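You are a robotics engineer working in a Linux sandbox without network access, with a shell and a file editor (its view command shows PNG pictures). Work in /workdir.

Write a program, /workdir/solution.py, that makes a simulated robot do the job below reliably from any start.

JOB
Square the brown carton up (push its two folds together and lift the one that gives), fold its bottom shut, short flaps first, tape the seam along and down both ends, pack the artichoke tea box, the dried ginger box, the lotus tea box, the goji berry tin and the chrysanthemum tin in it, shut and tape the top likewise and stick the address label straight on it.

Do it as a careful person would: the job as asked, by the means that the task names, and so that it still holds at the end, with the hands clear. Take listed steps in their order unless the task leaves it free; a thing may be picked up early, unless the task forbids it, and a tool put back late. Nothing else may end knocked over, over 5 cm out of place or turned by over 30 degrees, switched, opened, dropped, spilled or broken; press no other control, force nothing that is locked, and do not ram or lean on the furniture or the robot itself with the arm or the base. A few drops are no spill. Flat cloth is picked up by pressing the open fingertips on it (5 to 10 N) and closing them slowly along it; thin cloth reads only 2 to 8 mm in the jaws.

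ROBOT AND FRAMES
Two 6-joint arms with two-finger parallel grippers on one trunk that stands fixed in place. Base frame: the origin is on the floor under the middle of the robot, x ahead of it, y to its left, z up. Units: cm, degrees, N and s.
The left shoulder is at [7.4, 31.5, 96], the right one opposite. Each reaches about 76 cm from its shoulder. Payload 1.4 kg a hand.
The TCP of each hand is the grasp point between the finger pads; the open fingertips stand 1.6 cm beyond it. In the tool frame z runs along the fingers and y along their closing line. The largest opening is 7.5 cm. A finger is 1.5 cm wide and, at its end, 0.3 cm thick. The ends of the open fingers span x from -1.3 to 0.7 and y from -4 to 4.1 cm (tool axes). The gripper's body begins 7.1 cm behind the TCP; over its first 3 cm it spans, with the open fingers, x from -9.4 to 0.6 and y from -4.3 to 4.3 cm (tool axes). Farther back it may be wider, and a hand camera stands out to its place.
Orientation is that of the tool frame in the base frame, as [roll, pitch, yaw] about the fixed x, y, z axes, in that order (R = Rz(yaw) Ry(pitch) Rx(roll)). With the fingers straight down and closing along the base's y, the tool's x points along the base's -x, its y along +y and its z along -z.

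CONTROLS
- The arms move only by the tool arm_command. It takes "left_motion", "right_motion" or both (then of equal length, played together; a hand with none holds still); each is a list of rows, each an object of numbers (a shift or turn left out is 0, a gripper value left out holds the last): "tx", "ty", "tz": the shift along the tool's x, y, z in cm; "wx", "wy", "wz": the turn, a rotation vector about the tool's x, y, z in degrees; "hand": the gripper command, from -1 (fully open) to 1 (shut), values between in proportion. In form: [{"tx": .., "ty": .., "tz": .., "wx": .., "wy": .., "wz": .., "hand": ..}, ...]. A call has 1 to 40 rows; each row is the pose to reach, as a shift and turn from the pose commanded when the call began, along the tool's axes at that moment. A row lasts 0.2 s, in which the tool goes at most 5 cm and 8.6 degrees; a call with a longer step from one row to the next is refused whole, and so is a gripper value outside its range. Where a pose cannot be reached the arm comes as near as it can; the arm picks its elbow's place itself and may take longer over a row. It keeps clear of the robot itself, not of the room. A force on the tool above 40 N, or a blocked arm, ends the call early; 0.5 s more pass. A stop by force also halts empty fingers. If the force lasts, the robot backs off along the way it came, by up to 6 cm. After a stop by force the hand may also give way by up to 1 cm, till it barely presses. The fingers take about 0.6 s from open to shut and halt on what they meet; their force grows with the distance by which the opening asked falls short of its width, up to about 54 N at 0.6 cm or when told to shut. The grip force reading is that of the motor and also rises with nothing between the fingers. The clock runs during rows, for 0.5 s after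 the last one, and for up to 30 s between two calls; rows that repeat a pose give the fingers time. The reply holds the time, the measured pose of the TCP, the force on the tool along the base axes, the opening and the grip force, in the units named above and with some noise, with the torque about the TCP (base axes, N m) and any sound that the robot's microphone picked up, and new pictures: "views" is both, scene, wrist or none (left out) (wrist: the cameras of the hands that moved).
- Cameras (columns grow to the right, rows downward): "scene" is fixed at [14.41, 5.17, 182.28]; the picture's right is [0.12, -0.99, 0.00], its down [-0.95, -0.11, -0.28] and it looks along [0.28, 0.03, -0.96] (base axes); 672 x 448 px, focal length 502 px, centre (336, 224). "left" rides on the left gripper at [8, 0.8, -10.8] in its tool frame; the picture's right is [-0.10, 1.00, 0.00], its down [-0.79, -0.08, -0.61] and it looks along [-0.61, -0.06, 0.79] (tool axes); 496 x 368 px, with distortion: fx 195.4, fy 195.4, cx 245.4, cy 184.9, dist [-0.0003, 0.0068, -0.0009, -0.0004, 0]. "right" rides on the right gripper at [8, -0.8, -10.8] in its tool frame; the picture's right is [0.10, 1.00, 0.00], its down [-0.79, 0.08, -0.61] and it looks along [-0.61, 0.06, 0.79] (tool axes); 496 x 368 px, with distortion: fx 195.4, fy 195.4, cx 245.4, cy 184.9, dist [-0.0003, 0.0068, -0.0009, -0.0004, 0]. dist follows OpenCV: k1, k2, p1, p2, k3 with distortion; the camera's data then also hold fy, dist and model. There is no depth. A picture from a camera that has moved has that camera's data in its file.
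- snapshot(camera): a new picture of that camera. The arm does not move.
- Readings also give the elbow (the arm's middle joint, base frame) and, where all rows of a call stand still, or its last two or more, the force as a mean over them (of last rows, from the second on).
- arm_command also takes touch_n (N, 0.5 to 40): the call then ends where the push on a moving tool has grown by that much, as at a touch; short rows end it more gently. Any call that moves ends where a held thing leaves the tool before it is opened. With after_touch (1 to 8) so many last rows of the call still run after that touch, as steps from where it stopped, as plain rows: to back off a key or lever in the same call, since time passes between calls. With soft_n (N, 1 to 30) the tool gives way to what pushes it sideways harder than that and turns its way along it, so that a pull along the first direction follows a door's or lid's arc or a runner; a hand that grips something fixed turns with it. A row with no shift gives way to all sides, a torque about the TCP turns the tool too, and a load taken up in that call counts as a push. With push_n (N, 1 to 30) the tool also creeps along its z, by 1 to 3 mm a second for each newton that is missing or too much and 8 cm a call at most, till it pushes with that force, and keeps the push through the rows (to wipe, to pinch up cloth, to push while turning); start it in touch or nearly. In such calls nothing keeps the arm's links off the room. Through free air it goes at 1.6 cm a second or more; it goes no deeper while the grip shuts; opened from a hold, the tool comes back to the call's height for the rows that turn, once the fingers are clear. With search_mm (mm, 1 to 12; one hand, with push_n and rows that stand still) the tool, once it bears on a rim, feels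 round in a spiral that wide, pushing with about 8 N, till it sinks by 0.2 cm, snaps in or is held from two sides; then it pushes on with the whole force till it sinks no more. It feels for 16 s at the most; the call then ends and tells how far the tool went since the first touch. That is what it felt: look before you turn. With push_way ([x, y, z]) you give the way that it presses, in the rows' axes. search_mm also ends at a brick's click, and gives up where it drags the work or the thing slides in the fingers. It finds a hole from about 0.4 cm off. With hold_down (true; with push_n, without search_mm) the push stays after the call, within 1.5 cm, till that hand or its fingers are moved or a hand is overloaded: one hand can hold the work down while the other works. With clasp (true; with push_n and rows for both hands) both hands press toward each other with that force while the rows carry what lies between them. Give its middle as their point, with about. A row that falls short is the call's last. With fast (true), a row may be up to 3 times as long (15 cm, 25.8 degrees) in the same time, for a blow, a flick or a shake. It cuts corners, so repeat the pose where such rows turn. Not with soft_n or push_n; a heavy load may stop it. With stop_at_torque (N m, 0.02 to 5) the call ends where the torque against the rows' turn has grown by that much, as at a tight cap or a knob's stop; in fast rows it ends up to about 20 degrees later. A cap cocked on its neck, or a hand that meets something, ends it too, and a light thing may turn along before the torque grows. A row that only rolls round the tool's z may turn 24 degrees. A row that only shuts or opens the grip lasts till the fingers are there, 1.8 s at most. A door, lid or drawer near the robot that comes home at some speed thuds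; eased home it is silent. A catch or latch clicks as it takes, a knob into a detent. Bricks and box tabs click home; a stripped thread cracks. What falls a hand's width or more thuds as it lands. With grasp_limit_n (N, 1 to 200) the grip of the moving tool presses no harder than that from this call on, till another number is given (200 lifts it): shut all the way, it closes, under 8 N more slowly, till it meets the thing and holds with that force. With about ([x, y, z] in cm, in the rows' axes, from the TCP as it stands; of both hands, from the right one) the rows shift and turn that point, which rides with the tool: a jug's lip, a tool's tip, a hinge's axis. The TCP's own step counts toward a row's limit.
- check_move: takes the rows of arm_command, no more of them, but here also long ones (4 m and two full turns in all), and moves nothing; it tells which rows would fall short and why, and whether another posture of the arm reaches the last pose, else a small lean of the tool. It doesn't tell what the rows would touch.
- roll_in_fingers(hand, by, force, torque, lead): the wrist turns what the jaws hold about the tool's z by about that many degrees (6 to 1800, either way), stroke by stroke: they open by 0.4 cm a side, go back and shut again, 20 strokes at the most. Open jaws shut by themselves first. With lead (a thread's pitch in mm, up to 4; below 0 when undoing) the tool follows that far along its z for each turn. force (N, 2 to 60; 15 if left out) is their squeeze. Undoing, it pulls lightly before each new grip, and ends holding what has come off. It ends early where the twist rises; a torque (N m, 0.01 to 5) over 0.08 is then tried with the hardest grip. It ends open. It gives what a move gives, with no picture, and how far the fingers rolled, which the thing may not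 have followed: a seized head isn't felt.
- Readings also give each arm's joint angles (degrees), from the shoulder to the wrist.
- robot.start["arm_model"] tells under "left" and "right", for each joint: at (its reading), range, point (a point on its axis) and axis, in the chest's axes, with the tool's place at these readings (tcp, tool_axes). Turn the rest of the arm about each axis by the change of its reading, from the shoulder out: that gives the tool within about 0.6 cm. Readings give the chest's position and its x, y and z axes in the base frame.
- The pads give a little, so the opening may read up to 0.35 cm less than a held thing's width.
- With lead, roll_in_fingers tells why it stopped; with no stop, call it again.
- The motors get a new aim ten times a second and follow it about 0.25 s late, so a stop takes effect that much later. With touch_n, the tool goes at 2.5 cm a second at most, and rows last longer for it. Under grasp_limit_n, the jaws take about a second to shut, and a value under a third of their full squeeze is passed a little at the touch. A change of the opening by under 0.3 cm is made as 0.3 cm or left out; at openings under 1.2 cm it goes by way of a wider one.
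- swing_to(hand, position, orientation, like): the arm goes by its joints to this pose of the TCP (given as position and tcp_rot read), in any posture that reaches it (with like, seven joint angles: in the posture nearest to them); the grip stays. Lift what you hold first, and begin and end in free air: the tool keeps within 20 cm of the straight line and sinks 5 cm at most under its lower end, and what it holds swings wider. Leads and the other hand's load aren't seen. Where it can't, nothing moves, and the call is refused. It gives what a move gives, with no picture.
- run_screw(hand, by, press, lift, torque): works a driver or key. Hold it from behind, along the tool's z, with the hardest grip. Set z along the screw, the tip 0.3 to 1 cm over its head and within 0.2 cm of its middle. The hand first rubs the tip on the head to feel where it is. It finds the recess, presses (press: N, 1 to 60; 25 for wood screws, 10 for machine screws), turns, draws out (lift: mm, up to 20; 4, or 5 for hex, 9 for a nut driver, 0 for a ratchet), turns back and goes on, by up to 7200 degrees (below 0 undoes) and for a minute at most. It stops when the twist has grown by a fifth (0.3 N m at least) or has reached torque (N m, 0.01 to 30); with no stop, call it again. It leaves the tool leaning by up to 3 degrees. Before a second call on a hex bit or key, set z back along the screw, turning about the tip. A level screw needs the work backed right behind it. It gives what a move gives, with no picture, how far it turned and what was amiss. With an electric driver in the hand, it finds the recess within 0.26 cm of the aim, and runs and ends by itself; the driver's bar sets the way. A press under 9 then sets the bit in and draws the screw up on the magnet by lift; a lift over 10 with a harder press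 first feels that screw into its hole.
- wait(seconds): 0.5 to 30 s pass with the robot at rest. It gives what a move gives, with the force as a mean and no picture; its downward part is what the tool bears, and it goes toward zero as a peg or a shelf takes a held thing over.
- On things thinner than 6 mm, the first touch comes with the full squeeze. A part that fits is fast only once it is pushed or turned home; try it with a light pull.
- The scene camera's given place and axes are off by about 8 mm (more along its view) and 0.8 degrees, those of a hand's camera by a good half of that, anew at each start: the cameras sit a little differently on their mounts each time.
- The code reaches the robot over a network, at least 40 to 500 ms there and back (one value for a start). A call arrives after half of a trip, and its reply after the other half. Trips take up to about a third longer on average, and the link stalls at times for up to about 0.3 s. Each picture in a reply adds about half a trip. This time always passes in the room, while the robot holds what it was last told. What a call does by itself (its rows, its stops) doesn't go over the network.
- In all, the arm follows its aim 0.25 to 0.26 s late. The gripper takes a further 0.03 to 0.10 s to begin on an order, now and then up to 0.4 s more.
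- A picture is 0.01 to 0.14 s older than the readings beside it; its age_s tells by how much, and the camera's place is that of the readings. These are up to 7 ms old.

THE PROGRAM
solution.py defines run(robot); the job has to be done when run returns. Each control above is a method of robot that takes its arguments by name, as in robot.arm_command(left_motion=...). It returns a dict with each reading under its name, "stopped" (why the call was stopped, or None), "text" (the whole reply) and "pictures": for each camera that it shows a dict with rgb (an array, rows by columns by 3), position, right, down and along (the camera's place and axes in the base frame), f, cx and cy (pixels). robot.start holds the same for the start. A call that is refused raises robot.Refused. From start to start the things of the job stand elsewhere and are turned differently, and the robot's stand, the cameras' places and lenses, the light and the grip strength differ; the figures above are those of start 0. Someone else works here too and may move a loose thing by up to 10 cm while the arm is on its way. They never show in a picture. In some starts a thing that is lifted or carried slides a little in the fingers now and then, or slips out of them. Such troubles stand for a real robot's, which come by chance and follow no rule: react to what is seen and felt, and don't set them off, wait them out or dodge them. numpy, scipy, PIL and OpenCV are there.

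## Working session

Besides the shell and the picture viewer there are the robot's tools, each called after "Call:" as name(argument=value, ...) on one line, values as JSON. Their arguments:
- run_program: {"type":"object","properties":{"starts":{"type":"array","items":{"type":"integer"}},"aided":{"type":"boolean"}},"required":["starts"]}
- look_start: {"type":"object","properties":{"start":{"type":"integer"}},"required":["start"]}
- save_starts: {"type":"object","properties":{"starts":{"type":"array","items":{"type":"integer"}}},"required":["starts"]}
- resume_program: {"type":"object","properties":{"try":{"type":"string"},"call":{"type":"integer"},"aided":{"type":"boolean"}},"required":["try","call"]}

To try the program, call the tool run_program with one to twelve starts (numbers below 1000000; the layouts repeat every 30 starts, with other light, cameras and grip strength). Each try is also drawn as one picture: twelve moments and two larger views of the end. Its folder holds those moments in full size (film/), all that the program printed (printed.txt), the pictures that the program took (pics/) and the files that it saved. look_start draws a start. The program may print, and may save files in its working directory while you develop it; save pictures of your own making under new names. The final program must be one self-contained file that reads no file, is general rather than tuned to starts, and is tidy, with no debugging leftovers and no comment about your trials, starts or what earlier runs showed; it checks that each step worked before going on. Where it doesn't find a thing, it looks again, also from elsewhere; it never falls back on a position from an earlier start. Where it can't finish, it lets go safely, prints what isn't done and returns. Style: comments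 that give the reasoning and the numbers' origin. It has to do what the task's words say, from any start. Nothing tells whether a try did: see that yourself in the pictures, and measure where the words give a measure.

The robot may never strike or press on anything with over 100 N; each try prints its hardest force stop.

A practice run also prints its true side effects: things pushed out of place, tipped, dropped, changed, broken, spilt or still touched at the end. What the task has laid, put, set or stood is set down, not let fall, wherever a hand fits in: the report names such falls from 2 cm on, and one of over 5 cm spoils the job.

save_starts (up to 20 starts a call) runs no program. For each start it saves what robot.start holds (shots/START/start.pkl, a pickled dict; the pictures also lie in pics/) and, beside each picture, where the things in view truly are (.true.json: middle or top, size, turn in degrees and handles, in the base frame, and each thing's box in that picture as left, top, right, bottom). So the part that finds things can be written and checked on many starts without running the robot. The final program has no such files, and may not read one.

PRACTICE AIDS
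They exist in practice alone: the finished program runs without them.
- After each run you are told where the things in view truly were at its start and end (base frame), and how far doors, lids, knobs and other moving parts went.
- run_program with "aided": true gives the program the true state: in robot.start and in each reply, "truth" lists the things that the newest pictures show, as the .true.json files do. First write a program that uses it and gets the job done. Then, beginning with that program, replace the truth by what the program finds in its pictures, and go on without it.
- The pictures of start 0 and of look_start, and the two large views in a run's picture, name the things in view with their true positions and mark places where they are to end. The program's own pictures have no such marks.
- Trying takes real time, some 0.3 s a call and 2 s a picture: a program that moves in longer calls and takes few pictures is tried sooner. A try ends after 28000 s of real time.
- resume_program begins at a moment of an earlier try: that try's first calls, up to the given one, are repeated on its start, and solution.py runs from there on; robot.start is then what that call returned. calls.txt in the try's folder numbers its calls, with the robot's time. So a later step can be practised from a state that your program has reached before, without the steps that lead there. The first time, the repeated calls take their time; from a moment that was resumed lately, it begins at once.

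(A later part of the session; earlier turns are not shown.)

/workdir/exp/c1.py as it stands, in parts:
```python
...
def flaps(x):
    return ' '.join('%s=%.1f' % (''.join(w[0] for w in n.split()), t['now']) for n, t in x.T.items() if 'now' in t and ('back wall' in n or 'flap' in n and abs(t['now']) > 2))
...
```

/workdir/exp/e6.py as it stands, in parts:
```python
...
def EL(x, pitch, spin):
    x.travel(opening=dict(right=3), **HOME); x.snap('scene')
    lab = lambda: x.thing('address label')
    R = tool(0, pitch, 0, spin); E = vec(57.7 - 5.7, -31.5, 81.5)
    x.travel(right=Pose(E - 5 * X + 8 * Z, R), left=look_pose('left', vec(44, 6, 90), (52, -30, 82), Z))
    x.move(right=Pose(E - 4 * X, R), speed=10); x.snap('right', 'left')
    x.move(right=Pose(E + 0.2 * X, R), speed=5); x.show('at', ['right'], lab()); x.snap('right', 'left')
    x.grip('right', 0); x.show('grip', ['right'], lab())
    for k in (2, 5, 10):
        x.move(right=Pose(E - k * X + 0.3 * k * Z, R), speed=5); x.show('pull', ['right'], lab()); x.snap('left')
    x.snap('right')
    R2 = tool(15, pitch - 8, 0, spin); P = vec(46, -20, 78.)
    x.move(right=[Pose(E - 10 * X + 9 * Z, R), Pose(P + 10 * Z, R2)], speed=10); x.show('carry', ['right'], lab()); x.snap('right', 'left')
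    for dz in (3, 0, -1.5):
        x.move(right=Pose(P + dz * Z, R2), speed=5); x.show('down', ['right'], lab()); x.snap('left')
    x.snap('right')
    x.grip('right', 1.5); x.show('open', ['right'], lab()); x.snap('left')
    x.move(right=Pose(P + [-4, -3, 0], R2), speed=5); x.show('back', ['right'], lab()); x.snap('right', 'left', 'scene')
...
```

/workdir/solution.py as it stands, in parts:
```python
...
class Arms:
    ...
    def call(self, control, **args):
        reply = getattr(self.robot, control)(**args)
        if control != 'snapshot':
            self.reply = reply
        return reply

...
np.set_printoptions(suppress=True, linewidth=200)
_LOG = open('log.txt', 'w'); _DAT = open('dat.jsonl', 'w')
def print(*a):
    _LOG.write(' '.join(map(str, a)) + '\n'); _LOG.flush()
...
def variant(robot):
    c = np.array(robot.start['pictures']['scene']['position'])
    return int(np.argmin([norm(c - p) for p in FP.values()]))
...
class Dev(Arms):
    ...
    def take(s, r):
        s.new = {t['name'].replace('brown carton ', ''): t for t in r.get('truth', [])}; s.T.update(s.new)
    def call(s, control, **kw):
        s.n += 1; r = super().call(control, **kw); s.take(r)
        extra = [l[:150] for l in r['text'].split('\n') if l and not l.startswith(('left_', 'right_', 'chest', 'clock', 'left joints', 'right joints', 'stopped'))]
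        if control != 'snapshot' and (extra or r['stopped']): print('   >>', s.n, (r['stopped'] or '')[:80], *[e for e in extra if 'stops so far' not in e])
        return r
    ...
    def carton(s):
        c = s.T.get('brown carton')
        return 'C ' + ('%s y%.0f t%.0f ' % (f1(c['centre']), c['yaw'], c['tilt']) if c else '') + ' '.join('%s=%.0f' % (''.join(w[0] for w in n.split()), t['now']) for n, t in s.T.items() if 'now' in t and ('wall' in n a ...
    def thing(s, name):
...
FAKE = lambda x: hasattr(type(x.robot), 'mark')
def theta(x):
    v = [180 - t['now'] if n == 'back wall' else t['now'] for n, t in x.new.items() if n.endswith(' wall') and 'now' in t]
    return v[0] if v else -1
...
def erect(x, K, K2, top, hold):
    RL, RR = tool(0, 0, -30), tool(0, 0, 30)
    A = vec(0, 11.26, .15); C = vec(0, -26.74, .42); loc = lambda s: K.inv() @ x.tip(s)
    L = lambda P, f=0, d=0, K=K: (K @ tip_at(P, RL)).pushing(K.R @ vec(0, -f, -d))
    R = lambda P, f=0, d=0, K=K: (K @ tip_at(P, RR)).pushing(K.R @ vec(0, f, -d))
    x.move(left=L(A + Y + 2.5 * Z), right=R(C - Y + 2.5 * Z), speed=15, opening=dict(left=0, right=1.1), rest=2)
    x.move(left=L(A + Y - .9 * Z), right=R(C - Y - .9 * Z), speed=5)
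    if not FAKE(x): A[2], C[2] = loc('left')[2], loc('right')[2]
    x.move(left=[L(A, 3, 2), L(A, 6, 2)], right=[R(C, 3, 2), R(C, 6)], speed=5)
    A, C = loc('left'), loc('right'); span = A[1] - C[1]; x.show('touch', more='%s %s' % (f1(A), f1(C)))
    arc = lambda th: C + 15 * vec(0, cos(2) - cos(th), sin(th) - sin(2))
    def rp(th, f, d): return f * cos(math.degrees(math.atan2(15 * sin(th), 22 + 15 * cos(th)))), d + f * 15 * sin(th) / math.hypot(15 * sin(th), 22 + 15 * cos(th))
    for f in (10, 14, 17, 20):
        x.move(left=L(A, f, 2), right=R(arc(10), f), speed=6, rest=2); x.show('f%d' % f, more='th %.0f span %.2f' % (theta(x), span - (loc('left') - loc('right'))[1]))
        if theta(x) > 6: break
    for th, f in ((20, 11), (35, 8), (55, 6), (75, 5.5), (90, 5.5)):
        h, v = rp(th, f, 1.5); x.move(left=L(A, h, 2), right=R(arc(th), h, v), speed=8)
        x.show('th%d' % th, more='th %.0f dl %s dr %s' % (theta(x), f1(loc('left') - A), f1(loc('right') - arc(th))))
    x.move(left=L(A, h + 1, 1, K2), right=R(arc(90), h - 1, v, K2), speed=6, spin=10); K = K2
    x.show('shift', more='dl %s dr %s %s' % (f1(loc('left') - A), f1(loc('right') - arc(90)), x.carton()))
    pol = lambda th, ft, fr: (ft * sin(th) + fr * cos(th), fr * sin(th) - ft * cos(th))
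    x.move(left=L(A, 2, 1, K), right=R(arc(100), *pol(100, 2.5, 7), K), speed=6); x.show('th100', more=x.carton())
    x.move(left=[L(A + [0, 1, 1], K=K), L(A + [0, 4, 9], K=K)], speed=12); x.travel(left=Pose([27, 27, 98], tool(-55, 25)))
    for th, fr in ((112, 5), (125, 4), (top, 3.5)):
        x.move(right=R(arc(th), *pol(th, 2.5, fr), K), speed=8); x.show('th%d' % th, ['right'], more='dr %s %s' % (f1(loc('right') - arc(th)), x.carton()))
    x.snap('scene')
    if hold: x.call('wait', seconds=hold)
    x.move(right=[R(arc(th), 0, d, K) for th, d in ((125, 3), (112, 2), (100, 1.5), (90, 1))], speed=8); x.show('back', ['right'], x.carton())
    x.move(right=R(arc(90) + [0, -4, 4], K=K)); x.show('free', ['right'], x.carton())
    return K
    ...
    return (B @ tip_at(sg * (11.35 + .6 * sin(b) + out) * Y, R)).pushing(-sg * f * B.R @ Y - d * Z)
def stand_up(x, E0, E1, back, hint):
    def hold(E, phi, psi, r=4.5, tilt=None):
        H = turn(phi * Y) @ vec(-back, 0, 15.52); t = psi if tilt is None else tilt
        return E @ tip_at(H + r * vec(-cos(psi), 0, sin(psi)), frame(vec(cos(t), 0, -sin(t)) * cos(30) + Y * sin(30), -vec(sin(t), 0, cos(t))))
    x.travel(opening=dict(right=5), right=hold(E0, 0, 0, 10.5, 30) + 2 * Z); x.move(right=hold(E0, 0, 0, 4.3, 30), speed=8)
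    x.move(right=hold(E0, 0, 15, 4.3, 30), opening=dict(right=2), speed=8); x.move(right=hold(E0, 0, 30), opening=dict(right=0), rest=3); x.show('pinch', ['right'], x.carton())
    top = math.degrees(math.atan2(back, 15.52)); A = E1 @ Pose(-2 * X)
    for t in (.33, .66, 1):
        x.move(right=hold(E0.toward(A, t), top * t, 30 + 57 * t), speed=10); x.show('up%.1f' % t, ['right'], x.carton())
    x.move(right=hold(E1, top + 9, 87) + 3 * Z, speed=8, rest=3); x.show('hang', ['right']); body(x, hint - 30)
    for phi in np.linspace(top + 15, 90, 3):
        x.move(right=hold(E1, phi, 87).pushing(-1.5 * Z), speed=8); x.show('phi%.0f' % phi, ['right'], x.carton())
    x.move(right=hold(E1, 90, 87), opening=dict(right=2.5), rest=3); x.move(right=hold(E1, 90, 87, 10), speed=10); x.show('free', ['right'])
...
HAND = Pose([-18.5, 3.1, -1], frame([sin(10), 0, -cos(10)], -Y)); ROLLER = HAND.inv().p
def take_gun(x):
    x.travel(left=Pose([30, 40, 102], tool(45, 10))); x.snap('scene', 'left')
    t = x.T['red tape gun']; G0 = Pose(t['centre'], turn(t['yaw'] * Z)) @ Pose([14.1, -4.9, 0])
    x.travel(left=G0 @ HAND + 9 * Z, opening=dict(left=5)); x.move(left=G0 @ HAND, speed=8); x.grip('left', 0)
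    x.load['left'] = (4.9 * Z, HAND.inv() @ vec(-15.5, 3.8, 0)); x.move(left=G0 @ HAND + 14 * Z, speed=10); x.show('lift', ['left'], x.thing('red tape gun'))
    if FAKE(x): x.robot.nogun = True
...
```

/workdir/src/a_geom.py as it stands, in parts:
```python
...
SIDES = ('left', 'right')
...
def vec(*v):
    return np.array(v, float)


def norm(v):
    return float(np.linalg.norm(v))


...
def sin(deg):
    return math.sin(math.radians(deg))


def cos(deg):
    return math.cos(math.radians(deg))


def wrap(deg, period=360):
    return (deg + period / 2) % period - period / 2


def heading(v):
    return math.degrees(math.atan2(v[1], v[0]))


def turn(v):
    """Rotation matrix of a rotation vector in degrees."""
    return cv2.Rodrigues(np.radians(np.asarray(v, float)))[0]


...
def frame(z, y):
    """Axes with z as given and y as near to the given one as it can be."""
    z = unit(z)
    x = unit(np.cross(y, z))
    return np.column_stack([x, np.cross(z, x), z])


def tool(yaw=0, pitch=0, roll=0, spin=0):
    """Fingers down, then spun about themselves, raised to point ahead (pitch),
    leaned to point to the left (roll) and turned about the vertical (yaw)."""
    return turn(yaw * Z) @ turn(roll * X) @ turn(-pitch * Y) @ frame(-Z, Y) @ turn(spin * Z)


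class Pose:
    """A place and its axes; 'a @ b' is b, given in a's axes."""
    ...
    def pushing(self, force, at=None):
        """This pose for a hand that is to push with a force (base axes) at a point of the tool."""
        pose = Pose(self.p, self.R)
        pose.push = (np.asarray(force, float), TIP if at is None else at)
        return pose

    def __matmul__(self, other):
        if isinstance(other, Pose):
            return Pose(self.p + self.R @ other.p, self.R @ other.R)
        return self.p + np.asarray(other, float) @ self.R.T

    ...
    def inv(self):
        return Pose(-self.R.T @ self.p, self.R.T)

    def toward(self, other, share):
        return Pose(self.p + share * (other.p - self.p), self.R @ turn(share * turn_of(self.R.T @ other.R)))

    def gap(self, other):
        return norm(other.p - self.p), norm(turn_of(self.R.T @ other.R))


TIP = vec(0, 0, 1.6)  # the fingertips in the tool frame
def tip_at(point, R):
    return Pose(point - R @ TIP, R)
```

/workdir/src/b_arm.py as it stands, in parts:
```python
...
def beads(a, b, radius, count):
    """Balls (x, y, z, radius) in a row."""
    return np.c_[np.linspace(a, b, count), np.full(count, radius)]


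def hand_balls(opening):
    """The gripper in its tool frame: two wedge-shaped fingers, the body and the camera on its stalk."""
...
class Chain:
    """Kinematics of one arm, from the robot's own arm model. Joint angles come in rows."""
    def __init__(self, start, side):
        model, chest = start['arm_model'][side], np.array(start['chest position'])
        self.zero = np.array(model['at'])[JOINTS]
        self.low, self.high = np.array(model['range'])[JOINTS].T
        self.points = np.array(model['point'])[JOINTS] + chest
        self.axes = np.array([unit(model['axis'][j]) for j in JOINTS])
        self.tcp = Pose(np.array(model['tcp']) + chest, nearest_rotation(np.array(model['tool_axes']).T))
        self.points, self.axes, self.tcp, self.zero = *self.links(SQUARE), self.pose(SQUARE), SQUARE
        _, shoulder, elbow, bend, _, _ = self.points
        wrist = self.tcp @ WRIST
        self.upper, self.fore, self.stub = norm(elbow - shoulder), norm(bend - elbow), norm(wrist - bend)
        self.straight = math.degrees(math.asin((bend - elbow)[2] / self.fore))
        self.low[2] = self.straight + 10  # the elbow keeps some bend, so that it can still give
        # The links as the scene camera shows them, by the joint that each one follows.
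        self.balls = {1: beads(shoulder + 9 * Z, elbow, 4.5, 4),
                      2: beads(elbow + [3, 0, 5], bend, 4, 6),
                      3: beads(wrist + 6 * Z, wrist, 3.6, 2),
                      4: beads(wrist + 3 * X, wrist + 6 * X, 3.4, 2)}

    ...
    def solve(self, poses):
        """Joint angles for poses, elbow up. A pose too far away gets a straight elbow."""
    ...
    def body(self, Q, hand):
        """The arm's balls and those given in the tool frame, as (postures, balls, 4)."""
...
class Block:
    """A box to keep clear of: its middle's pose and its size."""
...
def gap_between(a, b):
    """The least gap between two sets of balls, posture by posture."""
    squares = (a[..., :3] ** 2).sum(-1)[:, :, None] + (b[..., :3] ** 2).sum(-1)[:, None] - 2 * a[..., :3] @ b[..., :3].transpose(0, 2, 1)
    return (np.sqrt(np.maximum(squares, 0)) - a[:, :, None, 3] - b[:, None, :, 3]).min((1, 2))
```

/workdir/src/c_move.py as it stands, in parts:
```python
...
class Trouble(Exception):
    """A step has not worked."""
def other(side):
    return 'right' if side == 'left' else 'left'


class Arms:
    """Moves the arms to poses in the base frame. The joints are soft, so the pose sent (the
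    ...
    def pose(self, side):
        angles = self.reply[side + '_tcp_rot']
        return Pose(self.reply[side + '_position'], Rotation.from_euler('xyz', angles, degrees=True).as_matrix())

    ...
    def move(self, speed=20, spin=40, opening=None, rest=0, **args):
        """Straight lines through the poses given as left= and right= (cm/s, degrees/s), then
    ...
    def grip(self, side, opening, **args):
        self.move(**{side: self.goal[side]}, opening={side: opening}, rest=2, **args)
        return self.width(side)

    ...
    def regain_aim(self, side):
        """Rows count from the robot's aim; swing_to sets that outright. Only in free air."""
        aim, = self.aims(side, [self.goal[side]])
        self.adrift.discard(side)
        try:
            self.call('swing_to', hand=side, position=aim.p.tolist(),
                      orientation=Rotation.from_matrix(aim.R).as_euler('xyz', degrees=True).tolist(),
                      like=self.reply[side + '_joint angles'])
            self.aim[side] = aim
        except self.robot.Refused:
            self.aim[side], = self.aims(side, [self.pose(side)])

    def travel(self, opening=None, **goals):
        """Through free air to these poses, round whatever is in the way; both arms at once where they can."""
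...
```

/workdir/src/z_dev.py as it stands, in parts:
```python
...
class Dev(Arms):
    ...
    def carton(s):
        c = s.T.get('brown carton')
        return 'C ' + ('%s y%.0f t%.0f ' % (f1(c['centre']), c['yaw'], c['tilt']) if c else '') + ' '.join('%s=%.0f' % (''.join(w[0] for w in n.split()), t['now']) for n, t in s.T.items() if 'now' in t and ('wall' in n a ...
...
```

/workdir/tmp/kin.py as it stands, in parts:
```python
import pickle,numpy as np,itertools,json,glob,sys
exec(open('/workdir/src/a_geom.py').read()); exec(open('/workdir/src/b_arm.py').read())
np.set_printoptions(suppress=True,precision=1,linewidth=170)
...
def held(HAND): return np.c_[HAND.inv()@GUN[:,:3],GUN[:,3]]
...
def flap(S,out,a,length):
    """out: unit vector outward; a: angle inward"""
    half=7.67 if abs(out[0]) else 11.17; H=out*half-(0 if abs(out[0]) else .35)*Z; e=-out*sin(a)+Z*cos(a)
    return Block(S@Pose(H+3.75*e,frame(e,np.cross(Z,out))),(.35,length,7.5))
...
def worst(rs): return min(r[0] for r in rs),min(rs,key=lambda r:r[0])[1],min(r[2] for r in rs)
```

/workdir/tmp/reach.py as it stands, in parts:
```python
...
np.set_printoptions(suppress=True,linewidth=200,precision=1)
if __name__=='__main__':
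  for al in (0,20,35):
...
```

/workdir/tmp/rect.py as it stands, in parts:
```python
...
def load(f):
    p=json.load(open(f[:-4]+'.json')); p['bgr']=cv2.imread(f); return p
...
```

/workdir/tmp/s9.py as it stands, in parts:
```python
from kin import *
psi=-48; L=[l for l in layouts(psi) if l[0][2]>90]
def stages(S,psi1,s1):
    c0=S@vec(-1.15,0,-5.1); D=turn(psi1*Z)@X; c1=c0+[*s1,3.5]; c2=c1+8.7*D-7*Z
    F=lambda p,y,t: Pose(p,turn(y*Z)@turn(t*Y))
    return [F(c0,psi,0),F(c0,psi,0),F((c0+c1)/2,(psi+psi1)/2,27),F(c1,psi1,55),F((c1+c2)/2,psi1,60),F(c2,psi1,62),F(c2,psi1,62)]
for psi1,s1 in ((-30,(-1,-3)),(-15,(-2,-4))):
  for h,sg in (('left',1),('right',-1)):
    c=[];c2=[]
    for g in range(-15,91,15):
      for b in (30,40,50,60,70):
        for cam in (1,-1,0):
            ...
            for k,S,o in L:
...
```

```bash
cd /workdir && cat > src/d_things.py <<'E'


# ---------------------------------------------------------------- the things (sizes in cm)

TABLE = 74.0
LONG, WIDE, HIGH, FLAP, CARD = 22.0, 15.0, 10.1, 7.6, 0.35  # the carton: inside length and width, walls, flaps, card
FLAT = 2  # degrees between the walls of the flat carton
OUT = dict(near=-X, left=Y, far=X, right=-Y)  # its walls, as it stands before the robot
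ENDS = dict(upper=1, lower=-1)


def spot(x, y, yaw):
    return Pose([x, y, TABLE], turn(yaw * Z))


def yaw_of(pose):
    return heading(pose.R[:, 0])


def hinge(wall):
    """Where a flap turns, seen from the middle of the rim. The short flaps lie one card lower."""
    return OUT[wall] * (WIDE + CARD) / 2 if wall in ('near', 'far') else OUT[wall] * (LONG + CARD) / 2 - CARD * Z


def on_flap(wall, angle, along, off=0):
    """A point so far along a flap that is folded in by an angle, and so far off its middle plane."""
    return hinge(wall) + along * (Z * cos(angle) - OUT[wall] * sin(angle)) + off * flap_normal(wall, angle)


def flap_normal(wall, angle):
    return OUT[wall] * cos(angle) + Z * sin(angle)


class Carton:
    """The carton as twelve plates. Its own axes: x across, y along the seam, z to the upper end.
    While it lies, that end points at the robot and the far wall is on top."""

    def __init__(self, place, lying=True, shear=FLAT):
        self.place, self.lying, self.shear = place, lying, shear
        self.flaps = {(end, wall): 0.0 for end in ENDS for wall in OUT}

    def copy(self, **changes):
        twin = Carton(self.place, self.lying, self.shear)
        twin.flaps = dict(self.flaps)
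        vars(twin).update(changes)
        return twin

    @property
    def pose(self):
        if self.lying:
            return self.place @ Pose((CARD + WIDE / 2 * sin(self.shear)) * Z, turn(-90 * Y))
        return self.place + (HIGH / 2 + (CARD / 2 if self.flaps['lower', 'near'] else FLAP)) * Z

    @property
    def rim(self):
        return self.pose @ Pose(HIGH / 2 * Z)

    @property
    def floor(self):
        """Under the middle of the wall that it lies on."""
        return self.place @ Pose(WIDE / 2 * cos(self.shear) * Y)

    def set_flaps(self, angle, *walls):
        self.flaps.update({('upper', wall): angle for wall in walls})

    def turn_over(self):
        """Name its parts anew once it lies with the other end toward the robot."""
        mirror = dict(near='far', far='near', left='left', right='right')
        self.flaps = {(end, wall): self.flaps['lower' if end == 'upper' else 'upper', mirror[wall]] for end, wall in self.flaps}
        self.lying = True

    def plates(self):
        """Each wall and flap as a block whose x is its outward normal."""
        slant = vec(sin(self.shear), -cos(self.shear), 0)
        plates, pose = {}, self.pose
        for wall, out in OUT.items():
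            if wall in ('near', 'far'):
                normal, middle, size, width = out, out[0] * slant * WIDE / 2, (CARD, LONG, HIGH), LONG
            else:
                normal, middle, size, width = out[1] * np.cross(Z, slant), out * LONG / 2, (CARD, WIDE, HIGH - 2 * CARD), WIDE - 2 * CARD
            own = pose @ Pose(middle + normal * CARD / 2, np.column_stack([normal, np.cross(Z, normal), Z]))
            plates[wall] = Block(own, size)
            for end, sign in ENDS.items():
                fold = Pose(sign * size[2] / 2 * Z, turn(-sign * self.flaps[end, wall] * Y))
                plates[end, wall] = Block(own @ fold @ Pose(sign * FLAP / 2 * Z), (CARD, width, FLAP))
        return plates

    def points(self):
        """Points all over it, as balls of no size."""
        grid = np.array([(0, a, b) for a in np.linspace(-1, 1, 5) for b in (-1, 1)])
        return np.vstack([np.c_[plate.pose @ (grid * plate.half), np.zeros(len(grid))] for plate in self.plates().values()])


# The tape gun's axes: from the middle of its roller, x away from the handle, y toward the roll, z along the roller.
ROLLER_R, GUN_HALF = 1.25, 2.9
GUN_BLOCKS = [((-10.4, 6, 0), (10.5, 10.5, 5.8)), ((-2.1, 0.9, 0), (6.8, 4.4, 5.8)), ((-23, 3.1, 0), (13, 2.4, 3))]
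GUN_BALLS = np.vstack([beads((0, 0, -1.6), (0, 0, 1.6), ROLLER_R, 2), beads((-3, 1, -1.2), (-3, 1, 1.2), 1.7, 2),
                       beads((-17, 3.1, 0), (-28.5, 3.1, 0), 1.6, 5),
                       [(-10.4 + 2.4 * cos(a), 6 + 2.4 * sin(a), 0, 3) for a in range(0, 360, 60)]])
GUN_WEIGHT, GUN_BALANCE = 4.9, vec(-15.5, 3.8, 0)

BOX, TIN = vec(7.8, 4.6, 4.0), vec(5.3, 5.3, 4.0)
GOODS = {'artichoke tea box': BOX, 'dried ginger box': BOX, 'lotus tea box': BOX, 'goji berry tin': TIN, 'chrysanthemum tin': TIN}
BOARD_TOP = TABLE + 0.8  # the goods stand on a cutting board

# The label's axes: from its middle, x along it into the feeder.
LABEL = vec(11.4, 7.6, 0)
LABEL_TOP = TABLE + 7.5
FEEDER_BLOCKS = [((2.6, 0, -3.75), (11.8, 12, 7.5)), ((0, 0, 0), (*LABEL[:2], 0.4))]

# The furniture, from the table's near left corner: table, instruction board (it leans back), plush toy, water cooler.
TABLE_BLOCK = ((30, -52, -2), (60, 104, 4))
FURNITURE = [(Pose([43.6, -54.7, 15], turn(17 * Y)), (2, 43, 32)), (Pose([50, -15, 6]), (18, 20, 14)), (Pose([50, 20, 6]), (45, 34, 90))]
ROBOT = [Block(Pose([4.5, 0, 87]), (24, 84, 5)), Block(Pose([0, 0, 120]), (8, 8, 70))]  # its base plate and camera mast


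class World:
    """Where everything was last seen or put."""

    def __init__(self):
        self.corner = None  # the table's near left one
        self.carton = None
        self.gun = None  # None while it is in the hand
        self.label = None  # as it lies on the feeder
        self.goods = {}  # those still to be packed, each by its middle

    def room(self, without=()):
        """What stands on and around the table, but for the carton."""
        blocks = list(ROBOT)
        if self.corner:
            blocks += [Block(self.corner @ pose, size) for pose, size in FURNITURE]
        for pose, parts in ((self.gun, GUN_BLOCKS), (self.label, FEEDER_BLOCKS)):
            if pose and pose not in without:
                blocks += [Block(pose @ Pose(middle), size) for middle, size in parts]
        return blocks + [Block(pose, GOODS[name]) for name, pose in self.goods.items() if pose not in without]

    def table(self):
        return Block(self.corner @ Pose(TABLE_BLOCK[0]), TABLE_BLOCK[1])

    def obstacles(self):
        if not self.corner:  # nothing is known yet, but nothing on the table is higher than this
            return ROBOT + [Block(Pose([60, 0, TABLE]), (80, 130, 16))]
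        return self.room() + [self.table()] + list(self.carton.plates().values())

    def from_edge(self, points):
        """How far points lie inside the table's near edge and its cut right corner."""
        x, y, _ = np.moveaxis(self.corner.inv() @ points[..., :3], -1, 0)
        return np.minimum(x, (y + 84) * cos(32) + x * sin(32))
E
cat > src/f_poses.py <<'E'


# ---------------------------------------------------------------- how the hands stand for each piece of work
# Each pose is given in the axes of what is worked on. The leans are those that keep the joints
# off their ends and the hand's body and camera off the flaps.

def tips(point, R, force=(0, 0, 0), at=None):
    return tip_at(vec(*point), R).pushing(force, at)


def dragging(side, up=0, force=(0, 0, 0)):
    """A fingertip on the flat carton (floor axes), near each end of its upper layer."""
    if side == 'left':
        return tips((0, 7, 0.85 + up), tool(0, 15, -15), force)
    return tips((0, -19, 1.2 + up), tool(20, 15, 15), force)


LEFT_FOLD, RIGHT_FOLD = vec(0, 11.26, 0.15), vec(0, -26.74, 0.42)  # fingertips against the flat carton's folds
NOTCH = 1.1  # with this opening the right fold sits between the two fingertips and can be lifted


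def at_left_fold(point, push=0, down=0):
    return tips(point, tool(0, 0, -25), (0, -push, -down))


def at_right_fold(point, shear=FLAT, push=0, down=0):
    """The right fold swings about the far end of its wall."""
    return tips(point + WIDE * vec(0, cos(FLAT) - cos(shear), sin(shear) - sin(FLAT)), tool(0, 0, 30), (0, push, -down))


def lifting(tilt, flap, along=4.5, hand=None, reach=0):
    """The right hand on the flap of the lying carton's upper wall, seen from the edge that the
    carton stands up about. The flap points at the robot (0) or up (90)."""
    hand = flap if hand is None else hand
    point = turn(tilt * Y) @ vec(-reach, 0, WIDE + 1.5 * CARD) + along * vec(-cos(flap), 0, sin(flap))
    return tips(point, frame(vec(cos(hand), 0, -sin(hand)) * cos(30) + Y * sin(30), -vec(sin(hand), 0, cos(hand))))


def folding_short(side, angle, force=0, off=0):
    """A shut hand pushing a short flap (rim axes). Deeper in, it pushes nearer the hinge."""
    lean = 21 - angle / 11
    R = turn(-lean * X) @ tool(0, 33) if side == 'left' else turn(lean * X) @ tool(90, 20)
    along = max(4.6, 5.8 - 0.65 * (angle / 90) ** 2)
    return tips(on_flap(side, angle, along, 0.5 + off), R, -force * flap_normal(side, angle))


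def holding_short(up=0, force=0):
    """The open left hand leans so that one fingertip presses the right flap down and the flank
    of the other the left flap. That spans 9.8 cm, and the gap between the flaps is 7.2."""
    R = turn(-25 * X) @ tool(0, 32)
    return Pose(vec(3.2, -5, up - 0.4) - R @ vec(0, -4.05, 1.6), R).pushing(-force * Z)


def rolling_near(angle, back=0, force=(0, 0, 0)):
    """The right hand pinches the near flap from its end and turns with it, so nothing shoves the carton."""
    R = turn(angle * Y) @ tool(90, 45)
    return tips(on_flap('near', angle, 5.8) - 8.7 * Y - back * R[:, 2], R, force)


def hooking_far(angle, force=0, off=0):
    """The left hand draws the far flap over: with the flat of its fingers on the flap's edge
    until the two lie in line, then with the fingertips on its face."""
    pitch = 38
    R, lever = tool(0, pitch), min(angle, pitch)
    if angle < pitch:
        normal = flap_normal('far', pitch)
        point = on_flap('far', angle, FLAP) + 2.2 * R[:, 2] + 0.9 * normal
    else:
        normal = flap_normal('far', angle)
        point = on_flap('far', angle, FLAP - 2.2, 0.9 - 0.4 * sin(angle - lever))
    return tips(point + off * normal, R, -force * normal)


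BOTH = 3.2  # the opening with which one hand holds both long flaps


def holding_long(angle=90, force=0, up=0):
    """The right hand brings the near flap down with one finger; the other lands on the far flap."""
    point = on_flap('near', angle, 5.2 + 0.7 * (angle / 90) ** 2, 0.2) + vec(BOTH / 2 + 0.15, -8, up)
    return tips(point, tool(90, 55), -force * flap_normal('near', (angle + 90) / 2))


def bracing(up=0, force=0):
    """The shut right hand steadies the carton from beside the seam."""
    return tips((5.6, -3, 0.35 + up), tool(150, 55), -force * Z)


GUN_GRIP = Pose([-18.5, 3.1, -1], frame([sin(10), 0, -cos(10)], -Y))  # the left hand in the gun's axes


def gun_over(y, z, lean):
    """The gun with its roller over the seam (rim axes); it lays tape toward +y, and the handle leans that way."""
    along = -Z * cos(lean) - Y * sin(lean)
    return Pose([0, y, z], np.column_stack([along, np.cross(-X, along), -X]))


TOP, END = CARD / 2 + ROLLER_R, LONG / 2 + CARD + ROLLER_R  # the roller's middle on the top and on an end wall
TAIL = 5.3  # tape down each end, as on the instruction board
# The roller's way as (y, z, lean, push along y, push down). It rounds both corners a little
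# wide, since a roller caught on a corner shoves the carton.
TAPE_RIGHT = [(-END, 1.3 - TAIL, -8, 4, 0), (-END, -0.8, -8, 4, 0), (-END, TOP + 0.9, -5, 0, 0)]
TAPE_TOP = [(-LONG / 2 + 0.3, TOP + 0.7, 0, 0, 0), (-LONG / 2 + 0.6, TOP, 0, 0, 5), (-5, TOP, 10, 1, 5), (2, TOP, 12, 1, 5),
            (LONG / 2 - 0.5, TOP, 30, 1, 5), (END + 0.9, TOP, 40, 0, 0)]
TAPE_LEFT = [(END + 0.9, -1, 48, 0, 0), (END, -1.2, 48, -4, 0), (END, -TAIL, 52, -4, 1)]


def clasping(side, force=0, off=0):
    """An open hand flat against an end wall, seen from the point midway between the hands."""
    sign, swing = (1, 15) if side == 'left' else (-1, 45)
    back = vec(-cos(swing), 0, sin(swing))
    R = frame(-sign * Y * cos(60) - back * sin(60), np.cross(back, Y) * CAMERA_SIDE[side])
    return tips(sign * (LONG / 2 + CARD + 0.5 + off) * Y, R, -sign * force * Y)


CAMERA_SIDE = dict(left=1, right=-1)
CLASP_BACK, CLASP_UP = 9, 12.5  # the clasp lies this far from the far wall and over the table


def laying_down(start, end):
    """The point between the hands while they lift the standing carton, tip it and let it down on its far wall."""
    first = start @ Pose([WIDE / 2 + CARD - CLASP_BACK, 0, CLASP_UP])
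    foot = end @ Pose(-(HIGH / 2 + FLAP) * X)
    arc = [foot @ Pose(turn(tilt * Y) @ vec(-CLASP_BACK, 0, CLASP_UP), turn(hands * Y)) for tilt, hands in ((55, 55), (67, 58), (79, 61), (90, 62))]
    high = arc[0] + 1.8 * Z
    middle = first.toward(high, 0.5)
    return [first, first + 1.5 * Z, middle + (high.p[2] - middle.p[2]) * Z, high] + arc
E
python3 - <<'E'
import re
s=open('/workdir/src/a_geom.py').read()
s=s.replace('''            return Pose(self.p + self.R @ other.p, self.R @ other.R)
''','''            pose = Pose(self.p + self.R @ other.p, self.R @ other.R)
            pose.push = other.push and (self.R @ other.push[0], other.push[1])
            return pose
''').replace('''"""This pose for a hand that is to push with a force (base axes) at a point of the tool."""''','''"""This pose for a hand that is to push with a force (in the pose's outer axes) at a point of the tool."""''')
open('/workdir/src/a_geom.py','w').write(s)
E
cd tmp && timeout 900 python3 s9.py
```

```text
-48 -30 left 15 60 1 -10 j3@6 -1.2 board10
-48 -30 left 0 60 1 -10 j3@6 1.4 board41
-48 -30 left 0 60 -1 -11 j6@2 2.1 roll41
-48 -30 left 30 70 0 -10 j4@4 -1.5 board10
-48 -30 left 15 70 0 -10 j3@5 -2.1 board10
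-48 -30 right 60 60 1 20 j4@5 0.8 plate14
-48 -30 right 45 60 1 35 j3@0 -0.2 plate14
-48 -30 right 75 50 1 10 j4@6 -0.5 plate14
-48 -30 right 60 70 0 13 j4@5 -0.3 label38
-48 -30 right 60 60 0 15 j3@0 -1.4 plate14
-48 -15 left 15 60 1 11 j5@0 2.3 toy10
-48 -15 left 0 60 1 1 j5@0 2.7 goods23
-48 -15 left 0 60 -1 -8 j4@1 2.1 roll41
-48 -15 left 30 70 0 -10 j3@5 -1.0 board10
-48 -15 left 15 70 0 -10 j3@5 -0.6 roll15
-48 -15 right 45 60 1 20 j4@6 -0.2 plate14
-48 -15 right 60 50 1 -1 j4@6 -1.2 plate14
-48 -15 right 45 30 1 1 j3@0 -1.6 label15
-48 -15 right 60 60 0 -16 j4@5 -1.4 feeder38
-48 -15 right 60 70 0 -20 j4@6 -0.8 label37
```

```bash
cd /workdir && python3 - <<'E'
s=open('/workdir/src/f_poses.py').read()
s=s.replace("np.cross(back, Y) * CAMERA_SIDE[side])","np.cross(back, Y))").replace("CAMERA_SIDE = dict(left=1, right=-1)\n","")
s+='''

FLOOR = 1.5 * CARD - HIGH  # of the upright carton, below its rim
# Places in the carton as (x, y, pitch), in two rows. The hand is 20 cm long in a 22 cm opening,
# so it reaches the ends pitched, with its camera toward the middle.
SLOTS = {'box': [(3.5, 6, 35), (3.5, -6, 35), (-3.5, 6.4, 35)], 'tin': [(-3.5, -7.2, 37), (-3.5, -1, 0)]}
GRIP_UP = 0.8  # the TCP over the middle of a thing


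def packing(slot, up=0):
    """The hand leans toward the middle, so that its outer finger runs along the wall."""
    x, y, pitch = slot
    return Pose([x, y, FLOOR + BOX[2] / 2 + GRIP_UP + 0.3 + up], turn(-8 * np.sign(x) * Y) @ tool(90 * np.sign(y), pitch))


OVER_FLAPS = HIGH + FLAP + 1
'''
open('/workdir/src/f_poses.py','w').write(s)
E
cat > src/g_job.py <<'E'


# ---------------------------------------------------------------- the job

REST = dict(left=Pose([27, 36, 102], tool(-35, 25)), right=Pose([27, -36, 102], tool(35, 25)))


class Job:
    def __init__(self, robot):
        self.world = World()
        self.arms = Arms(robot, self.world.obstacles)
        self.eyes = Eyes(robot, self.arms, self.world)
        self.gun_home, self.gun_grip = None, GUN_GRIP

    @property
    def carton(self):
        return self.world.carton

    def steps(self):
        return [('finding the things', self.survey),
                ('squaring the carton', self.square),
                ('standing it bottom up', self.stand_bottom_up),
                ('folding the bottom shut', self.fold_shut),
                ('taping the bottom', self.tape),
                ('laying it on its side', self.lay_down),
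                ('standing it upright', self.stand_upright),
                ('packing', self.pack),
                ('folding the top shut', self.fold_shut),
                ('taping the top', self.tape)]

    def survey(self):
        self.arms.travel(opening=dict(left=0, right=0), **REST)
        self.eyes.survey()

    # ------------------------------------------------------------ where to work

    def ease(self, hands, shapes=(), hold=()):
        """How comfortable each of some plans is, in cm: the least gap between the room and the hands'
        poses, the carton's shapes or (on the table) the points in hold. hands: (side, balls, poses of each plan)."""
        blocks = self.world.room()
        eases = [self.arms.ease(side, [p for plan in plans for p in plan], blocks, balls).reshape(len(plans), -1).min(1)
                 for side, balls, plans in hands]
        if len(shapes):
            eases += [block.gap(np.array(shapes)) for block in blocks]
        if len(hold):
            eases.append(self.world.from_edge(np.array(hold)).min(1))
        return np.min(eases, axis=0)

    def best_place(self, ease, guess, spread=(4, 4, 8), pull=0.03):
        """A random search, ever finer, for a place that is comfortable (3 cm is plenty) and near the guess."""
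        guess = best = vec(*guess.p[:2], yaw_of(guess))
        for scale in (1.5, 1, 0.6, 0.35, 0.2):
            tries = np.vstack([best, best + self.arms.dice.normal(0, scale, (30, 3)) * spread])
            eases = np.minimum(ease([spot(*t) for t in tries]), 3)
            pick = np.argmax(eases - pull * np.linalg.norm((tries - guess) * [1, 1, 0.4], axis=1))
            best = tries[pick]
        note('place', f1(best), 'ease %.1f' % eases[pick])  #D
        return spot(*best), eases[pick]

    def ease_at(self, places, hands, shape, hold=()):
        """The same for work whose poses, shape and footing are given in the axes of its place."""
        return self.ease([(side, balls, [[place @ p for p in poses] for place in places]) for side, balls, poses in hands],
                         [np.c_[place @ shape[:, :3], shape[:, 3]] for place in places],
                         [place @ np.array(hold) for place in places] if len(hold) else ())

    # ------------------------------------------------------------ squaring

    def ease_to_square(self, floors):
        shut = hand_balls(0)
        hands = [('left', shut, [at_left_fold(LEFT_FOLD + Y), dragging('left')]),
                 ('right', hand_balls(NOTCH), [at_right_fold(RIGHT_FOLD - Y), at_right_fold(RIGHT_FOLD, 45), at_right_fold(RIGHT_FOLD, 90)])]
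        shape = Carton(Pose(-WIDE / 2 * Y)).points()
        return self.ease_at(floors, hands, shape, [LEFT_FOLD - 2 * X, RIGHT_FOLD - 2 * X])

    def ease_to_overbend(self, floors):
        edge = Pose((HIGH / 2 + FLAP) * X)
        hands = [('left', hand_balls(0), [at_left_fold(LEFT_FOLD + Y)]),
                 ('right', hand_balls(NOTCH), [at_right_fold(RIGHT_FOLD, shear) for shear in (90, 135)]),
                 ('right', hand_balls(5), [edge @ lifting(0, 0, along, 30, HIGH + FLAP) for along in (4.3, 10.5)])]
        shape = np.vstack([Carton(Pose(-WIDE / 2 * cos(shear) * Y), shear=shear).points() for shear in (90, 135)])
        return self.ease_at(floors, hands, shape, [LEFT_FOLD - 4 * X, -LEFT_FOLD - 4 * X])

    def square(self):
        for force in (17, 22, 27):
            if self.carton.shear < 30:
                self.drag_into_place()
                self.push_folds(force)
            if abs(self.carton.shear - 90) < 12:
                return
        raise Trouble('the carton does not stay square')

    def drag_into_place(self):
        """The hands need room beside both folds."""
        arms = self.arms
        goal, best = self.best_place(self.ease_to_square, self.carton.floor)
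        for _ in range(4):
            floor = self.carton.floor
            if self.ease_to_square([floor])[0] > min(best - 0.7, 1.5):
                return
            arms.travel(opening=dict(left=0, right=0), **{s: floor @ dragging(s, 7) for s in SIDES})
            self.eyes.carton()
            floor = self.carton.floor
            way = self.drag_way(floor, goal)
            arms.move(**{s: [floor @ dragging(s, 2), floor @ dragging(s, -0.6)] for s in SIDES}, speed=10)
            pressed = {s: [floor @ dragging(s, force=-4 * Z)] for s in SIDES}
            for place in way:
                for s in SIDES:
                    pose = place @ dragging(s)
                    slide = pose.p - pressed[s][-1].p
                    pressed[s].append(pose.pushing(1.5 * slide / max(norm(slide), 1) - 4 * Z))
            arms.move(**pressed, speed=8, spin=15)
            arms.move(**{s: [Pose(arms.pose(s).p, arms.goal[s].R) + up * Z for up in (0, 7)] for s in SIDES})
            self.carton.place = goal @ Pose(-WIDE / 2 * Y)
            self.eyes.carton()

    def drag_way(self, start, goal):
        """Straight, or round a corner if the flat carton would brush something."""
        shape, ways = Carton(Pose(-WIDE / 2 * Y)).points(), []
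        for along_x, along_y, turned in ((0.5, 0.5, 0.5), (1, 0, 0), (1, 0, 1), (0, 1, 0), (0, 1, 1), (0, 0, 1)):
            via = Pose(start.p + (goal.p - start.p) * [along_x, along_y, 0], start.toward(goal, turned).R)
            ways.append([start.toward(via, 0.5), via, via.toward(goal, 0.5), goal])
        eases = [min(self.ease_at(way, [], shape).min(), 1.5) for way in ways]
        return ways[int(np.argmax(eases))]

    def push_folds(self, force):
        """Push the folds together and lift the right one; then bend the walls past square, as they spring back."""
        arms, floor = self.arms, self.carton.floor

        def both(floor, left, right, shear, push, down=0):
            return dict(left=floor @ at_left_fold(left, push, 2), right=floor @ at_right_fold(right, shear, push, down))

        def tip(side):
            return floor.inv() @ arms.tip(side)

        left, right = LEFT_FOLD + Y, RIGHT_FOLD - Y
        arms.travel(opening=dict(left=0, right=NOTCH), left=floor @ at_left_fold(left + 6 * Z), right=floor @ at_right_fold(right + 6 * Z))
        self.eyes.carton()
        floor = self.carton.floor
        arms.move(left=[floor @ at_left_fold(left + up * Z) for up in (2, -0.9)],
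                  right=[floor @ at_right_fold(right + up * Z) for up in (2, -0.9)], speed=7)
        left, right = vec(*LEFT_FOLD[:2], tip('left')[2]), vec(*RIGHT_FOLD[:2], tip('right')[2])
        arms.move(**both(floor, left, right, FLAT, 3, 2), speed=5)
        arms.move(**both(floor, left, right, FLAT, 6), speed=5)
        left, right = tip('left'), tip('right')
        show(self, 'touch', f1(left), f1(right))  #D
        span = norm(left - right)
        for shear, push in ((10, 10), (11, force), (20, 0.7 * force), (35, 8)):
            arms.move(**both(floor, left, right, shear, push, push * sin(shear) / 2.5), speed=6, rest=2 if shear < 20 else 0)
            show(self, 'th%d' % shear, 'span %.2f' % (span - norm(tip('left') - tip('right'))))  #D
        if span - norm(tip('left') - tip('right')) < 0.9:  # the folds come 1.7 cm nearer if it has opened this far
            arms.move(**both(floor, left, right, FLAT, 3), speed=6)
            arms.move(left=[floor @ at_left_fold(left + Y + up * Z) for up in (0, 7)],
                      right=[floor @ at_right_fold(right - Y + up * Z) for up in (0, 7)], speed=10)
            self.eyes.carton()
            return
        rising = [both(floor, left, right, shear, push, down) for shear, push, down in ((55, 5.6, 3.6), (75, 4.8, 4.2), (90, 4.5, 4.6))]
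        arms.move(**{s: [poses[s] for poses in rising] for s in SIDES}, speed=8)
        floor, _ = self.best_place(self.ease_to_overbend, floor, (3, 3, 5))
        arms.move(left=floor @ at_left_fold(left, 5.5, 1), right=floor @ at_right_fold(right, 90, 3.5, 4.6), speed=6, spin=10)
        show(self, 'shift')  #D

        def leaning(shear, onward, inward):
            return floor @ at_right_fold(right, shear, onward * sin(shear) + inward * cos(shear), inward * sin(shear) - onward * cos(shear))

        # From here the right hand's own weight on the wall keeps the carton from sliding.
        arms.move(left=floor @ at_left_fold(left, 2, 1), right=leaning(100, 2.5, 7), speed=6)
        arms.move(left=[floor @ at_left_fold(left + [0, 1, 1]), floor @ at_left_fold(left + [0, 4, 9])], speed=12)
        self.world.carton = Carton(floor @ Pose(-WIDE / 2 * cos(100) * Y), shear=100)
        arms.travel(left=REST['left'])
        arms.move(right=[leaning(shear, 2.5, inward) for shear, inward in ((112, 5), (125, 4), (135, 3.5))], speed=8)
        show(self, 'over')  #D
        arms.wait(8)  # the creases give a little more with time
        arms.move(right=[floor @ at_right_fold(right, shear, 0, down) for shear, down in ((125, 3), (112, 2), (100, 1.5), (90, 1))]
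                  + [floor @ at_right_fold(right + [0, -4, 4], 90)], speed=8)
        self.world.carton = Carton(floor, shear=90)
        self.eyes.carton()

    # ------------------------------------------------------------ turning the carton

    def ease_to_work(self, places, upright):
        """For all that is done to the standing carton."""
        carton = Carton(Pose(), lying=False, shear=90)
        carton.flaps['lower', 'near'] = 90 * upright
        rim, shut, gun = carton.rim, hand_balls(0), np.vstack([hand_balls(2.2), self.gun_balls()])
        hands = [('left', shut, [folding_short('left', 0, off=2), hooking_far(0, off=1.5) + 3 * Z, holding_short(9)]),
                 ('right', shut, [folding_short('right', 0, off=2), rolling_near(0, 4), rolling_near(76), holding_long(), bracing()]),
                 ('left', gun, [gun_over(y, z, lean) @ GUN_GRIP for y, z, lean, _, _ in (TAPE_RIGHT[0], TAPE_TOP[0], TAPE_TOP[-1], TAPE_LEFT[-1])])]
        if upright:
            hands.append(('left', shut, [packing(slot, up) for slot in SLOTS['box'] + SLOTS['tin'] for up in (0, OVER_FLAPS)]))
        gun, self.world.gun = self.world.gun, None  # it is in the hand when the hand is over its place
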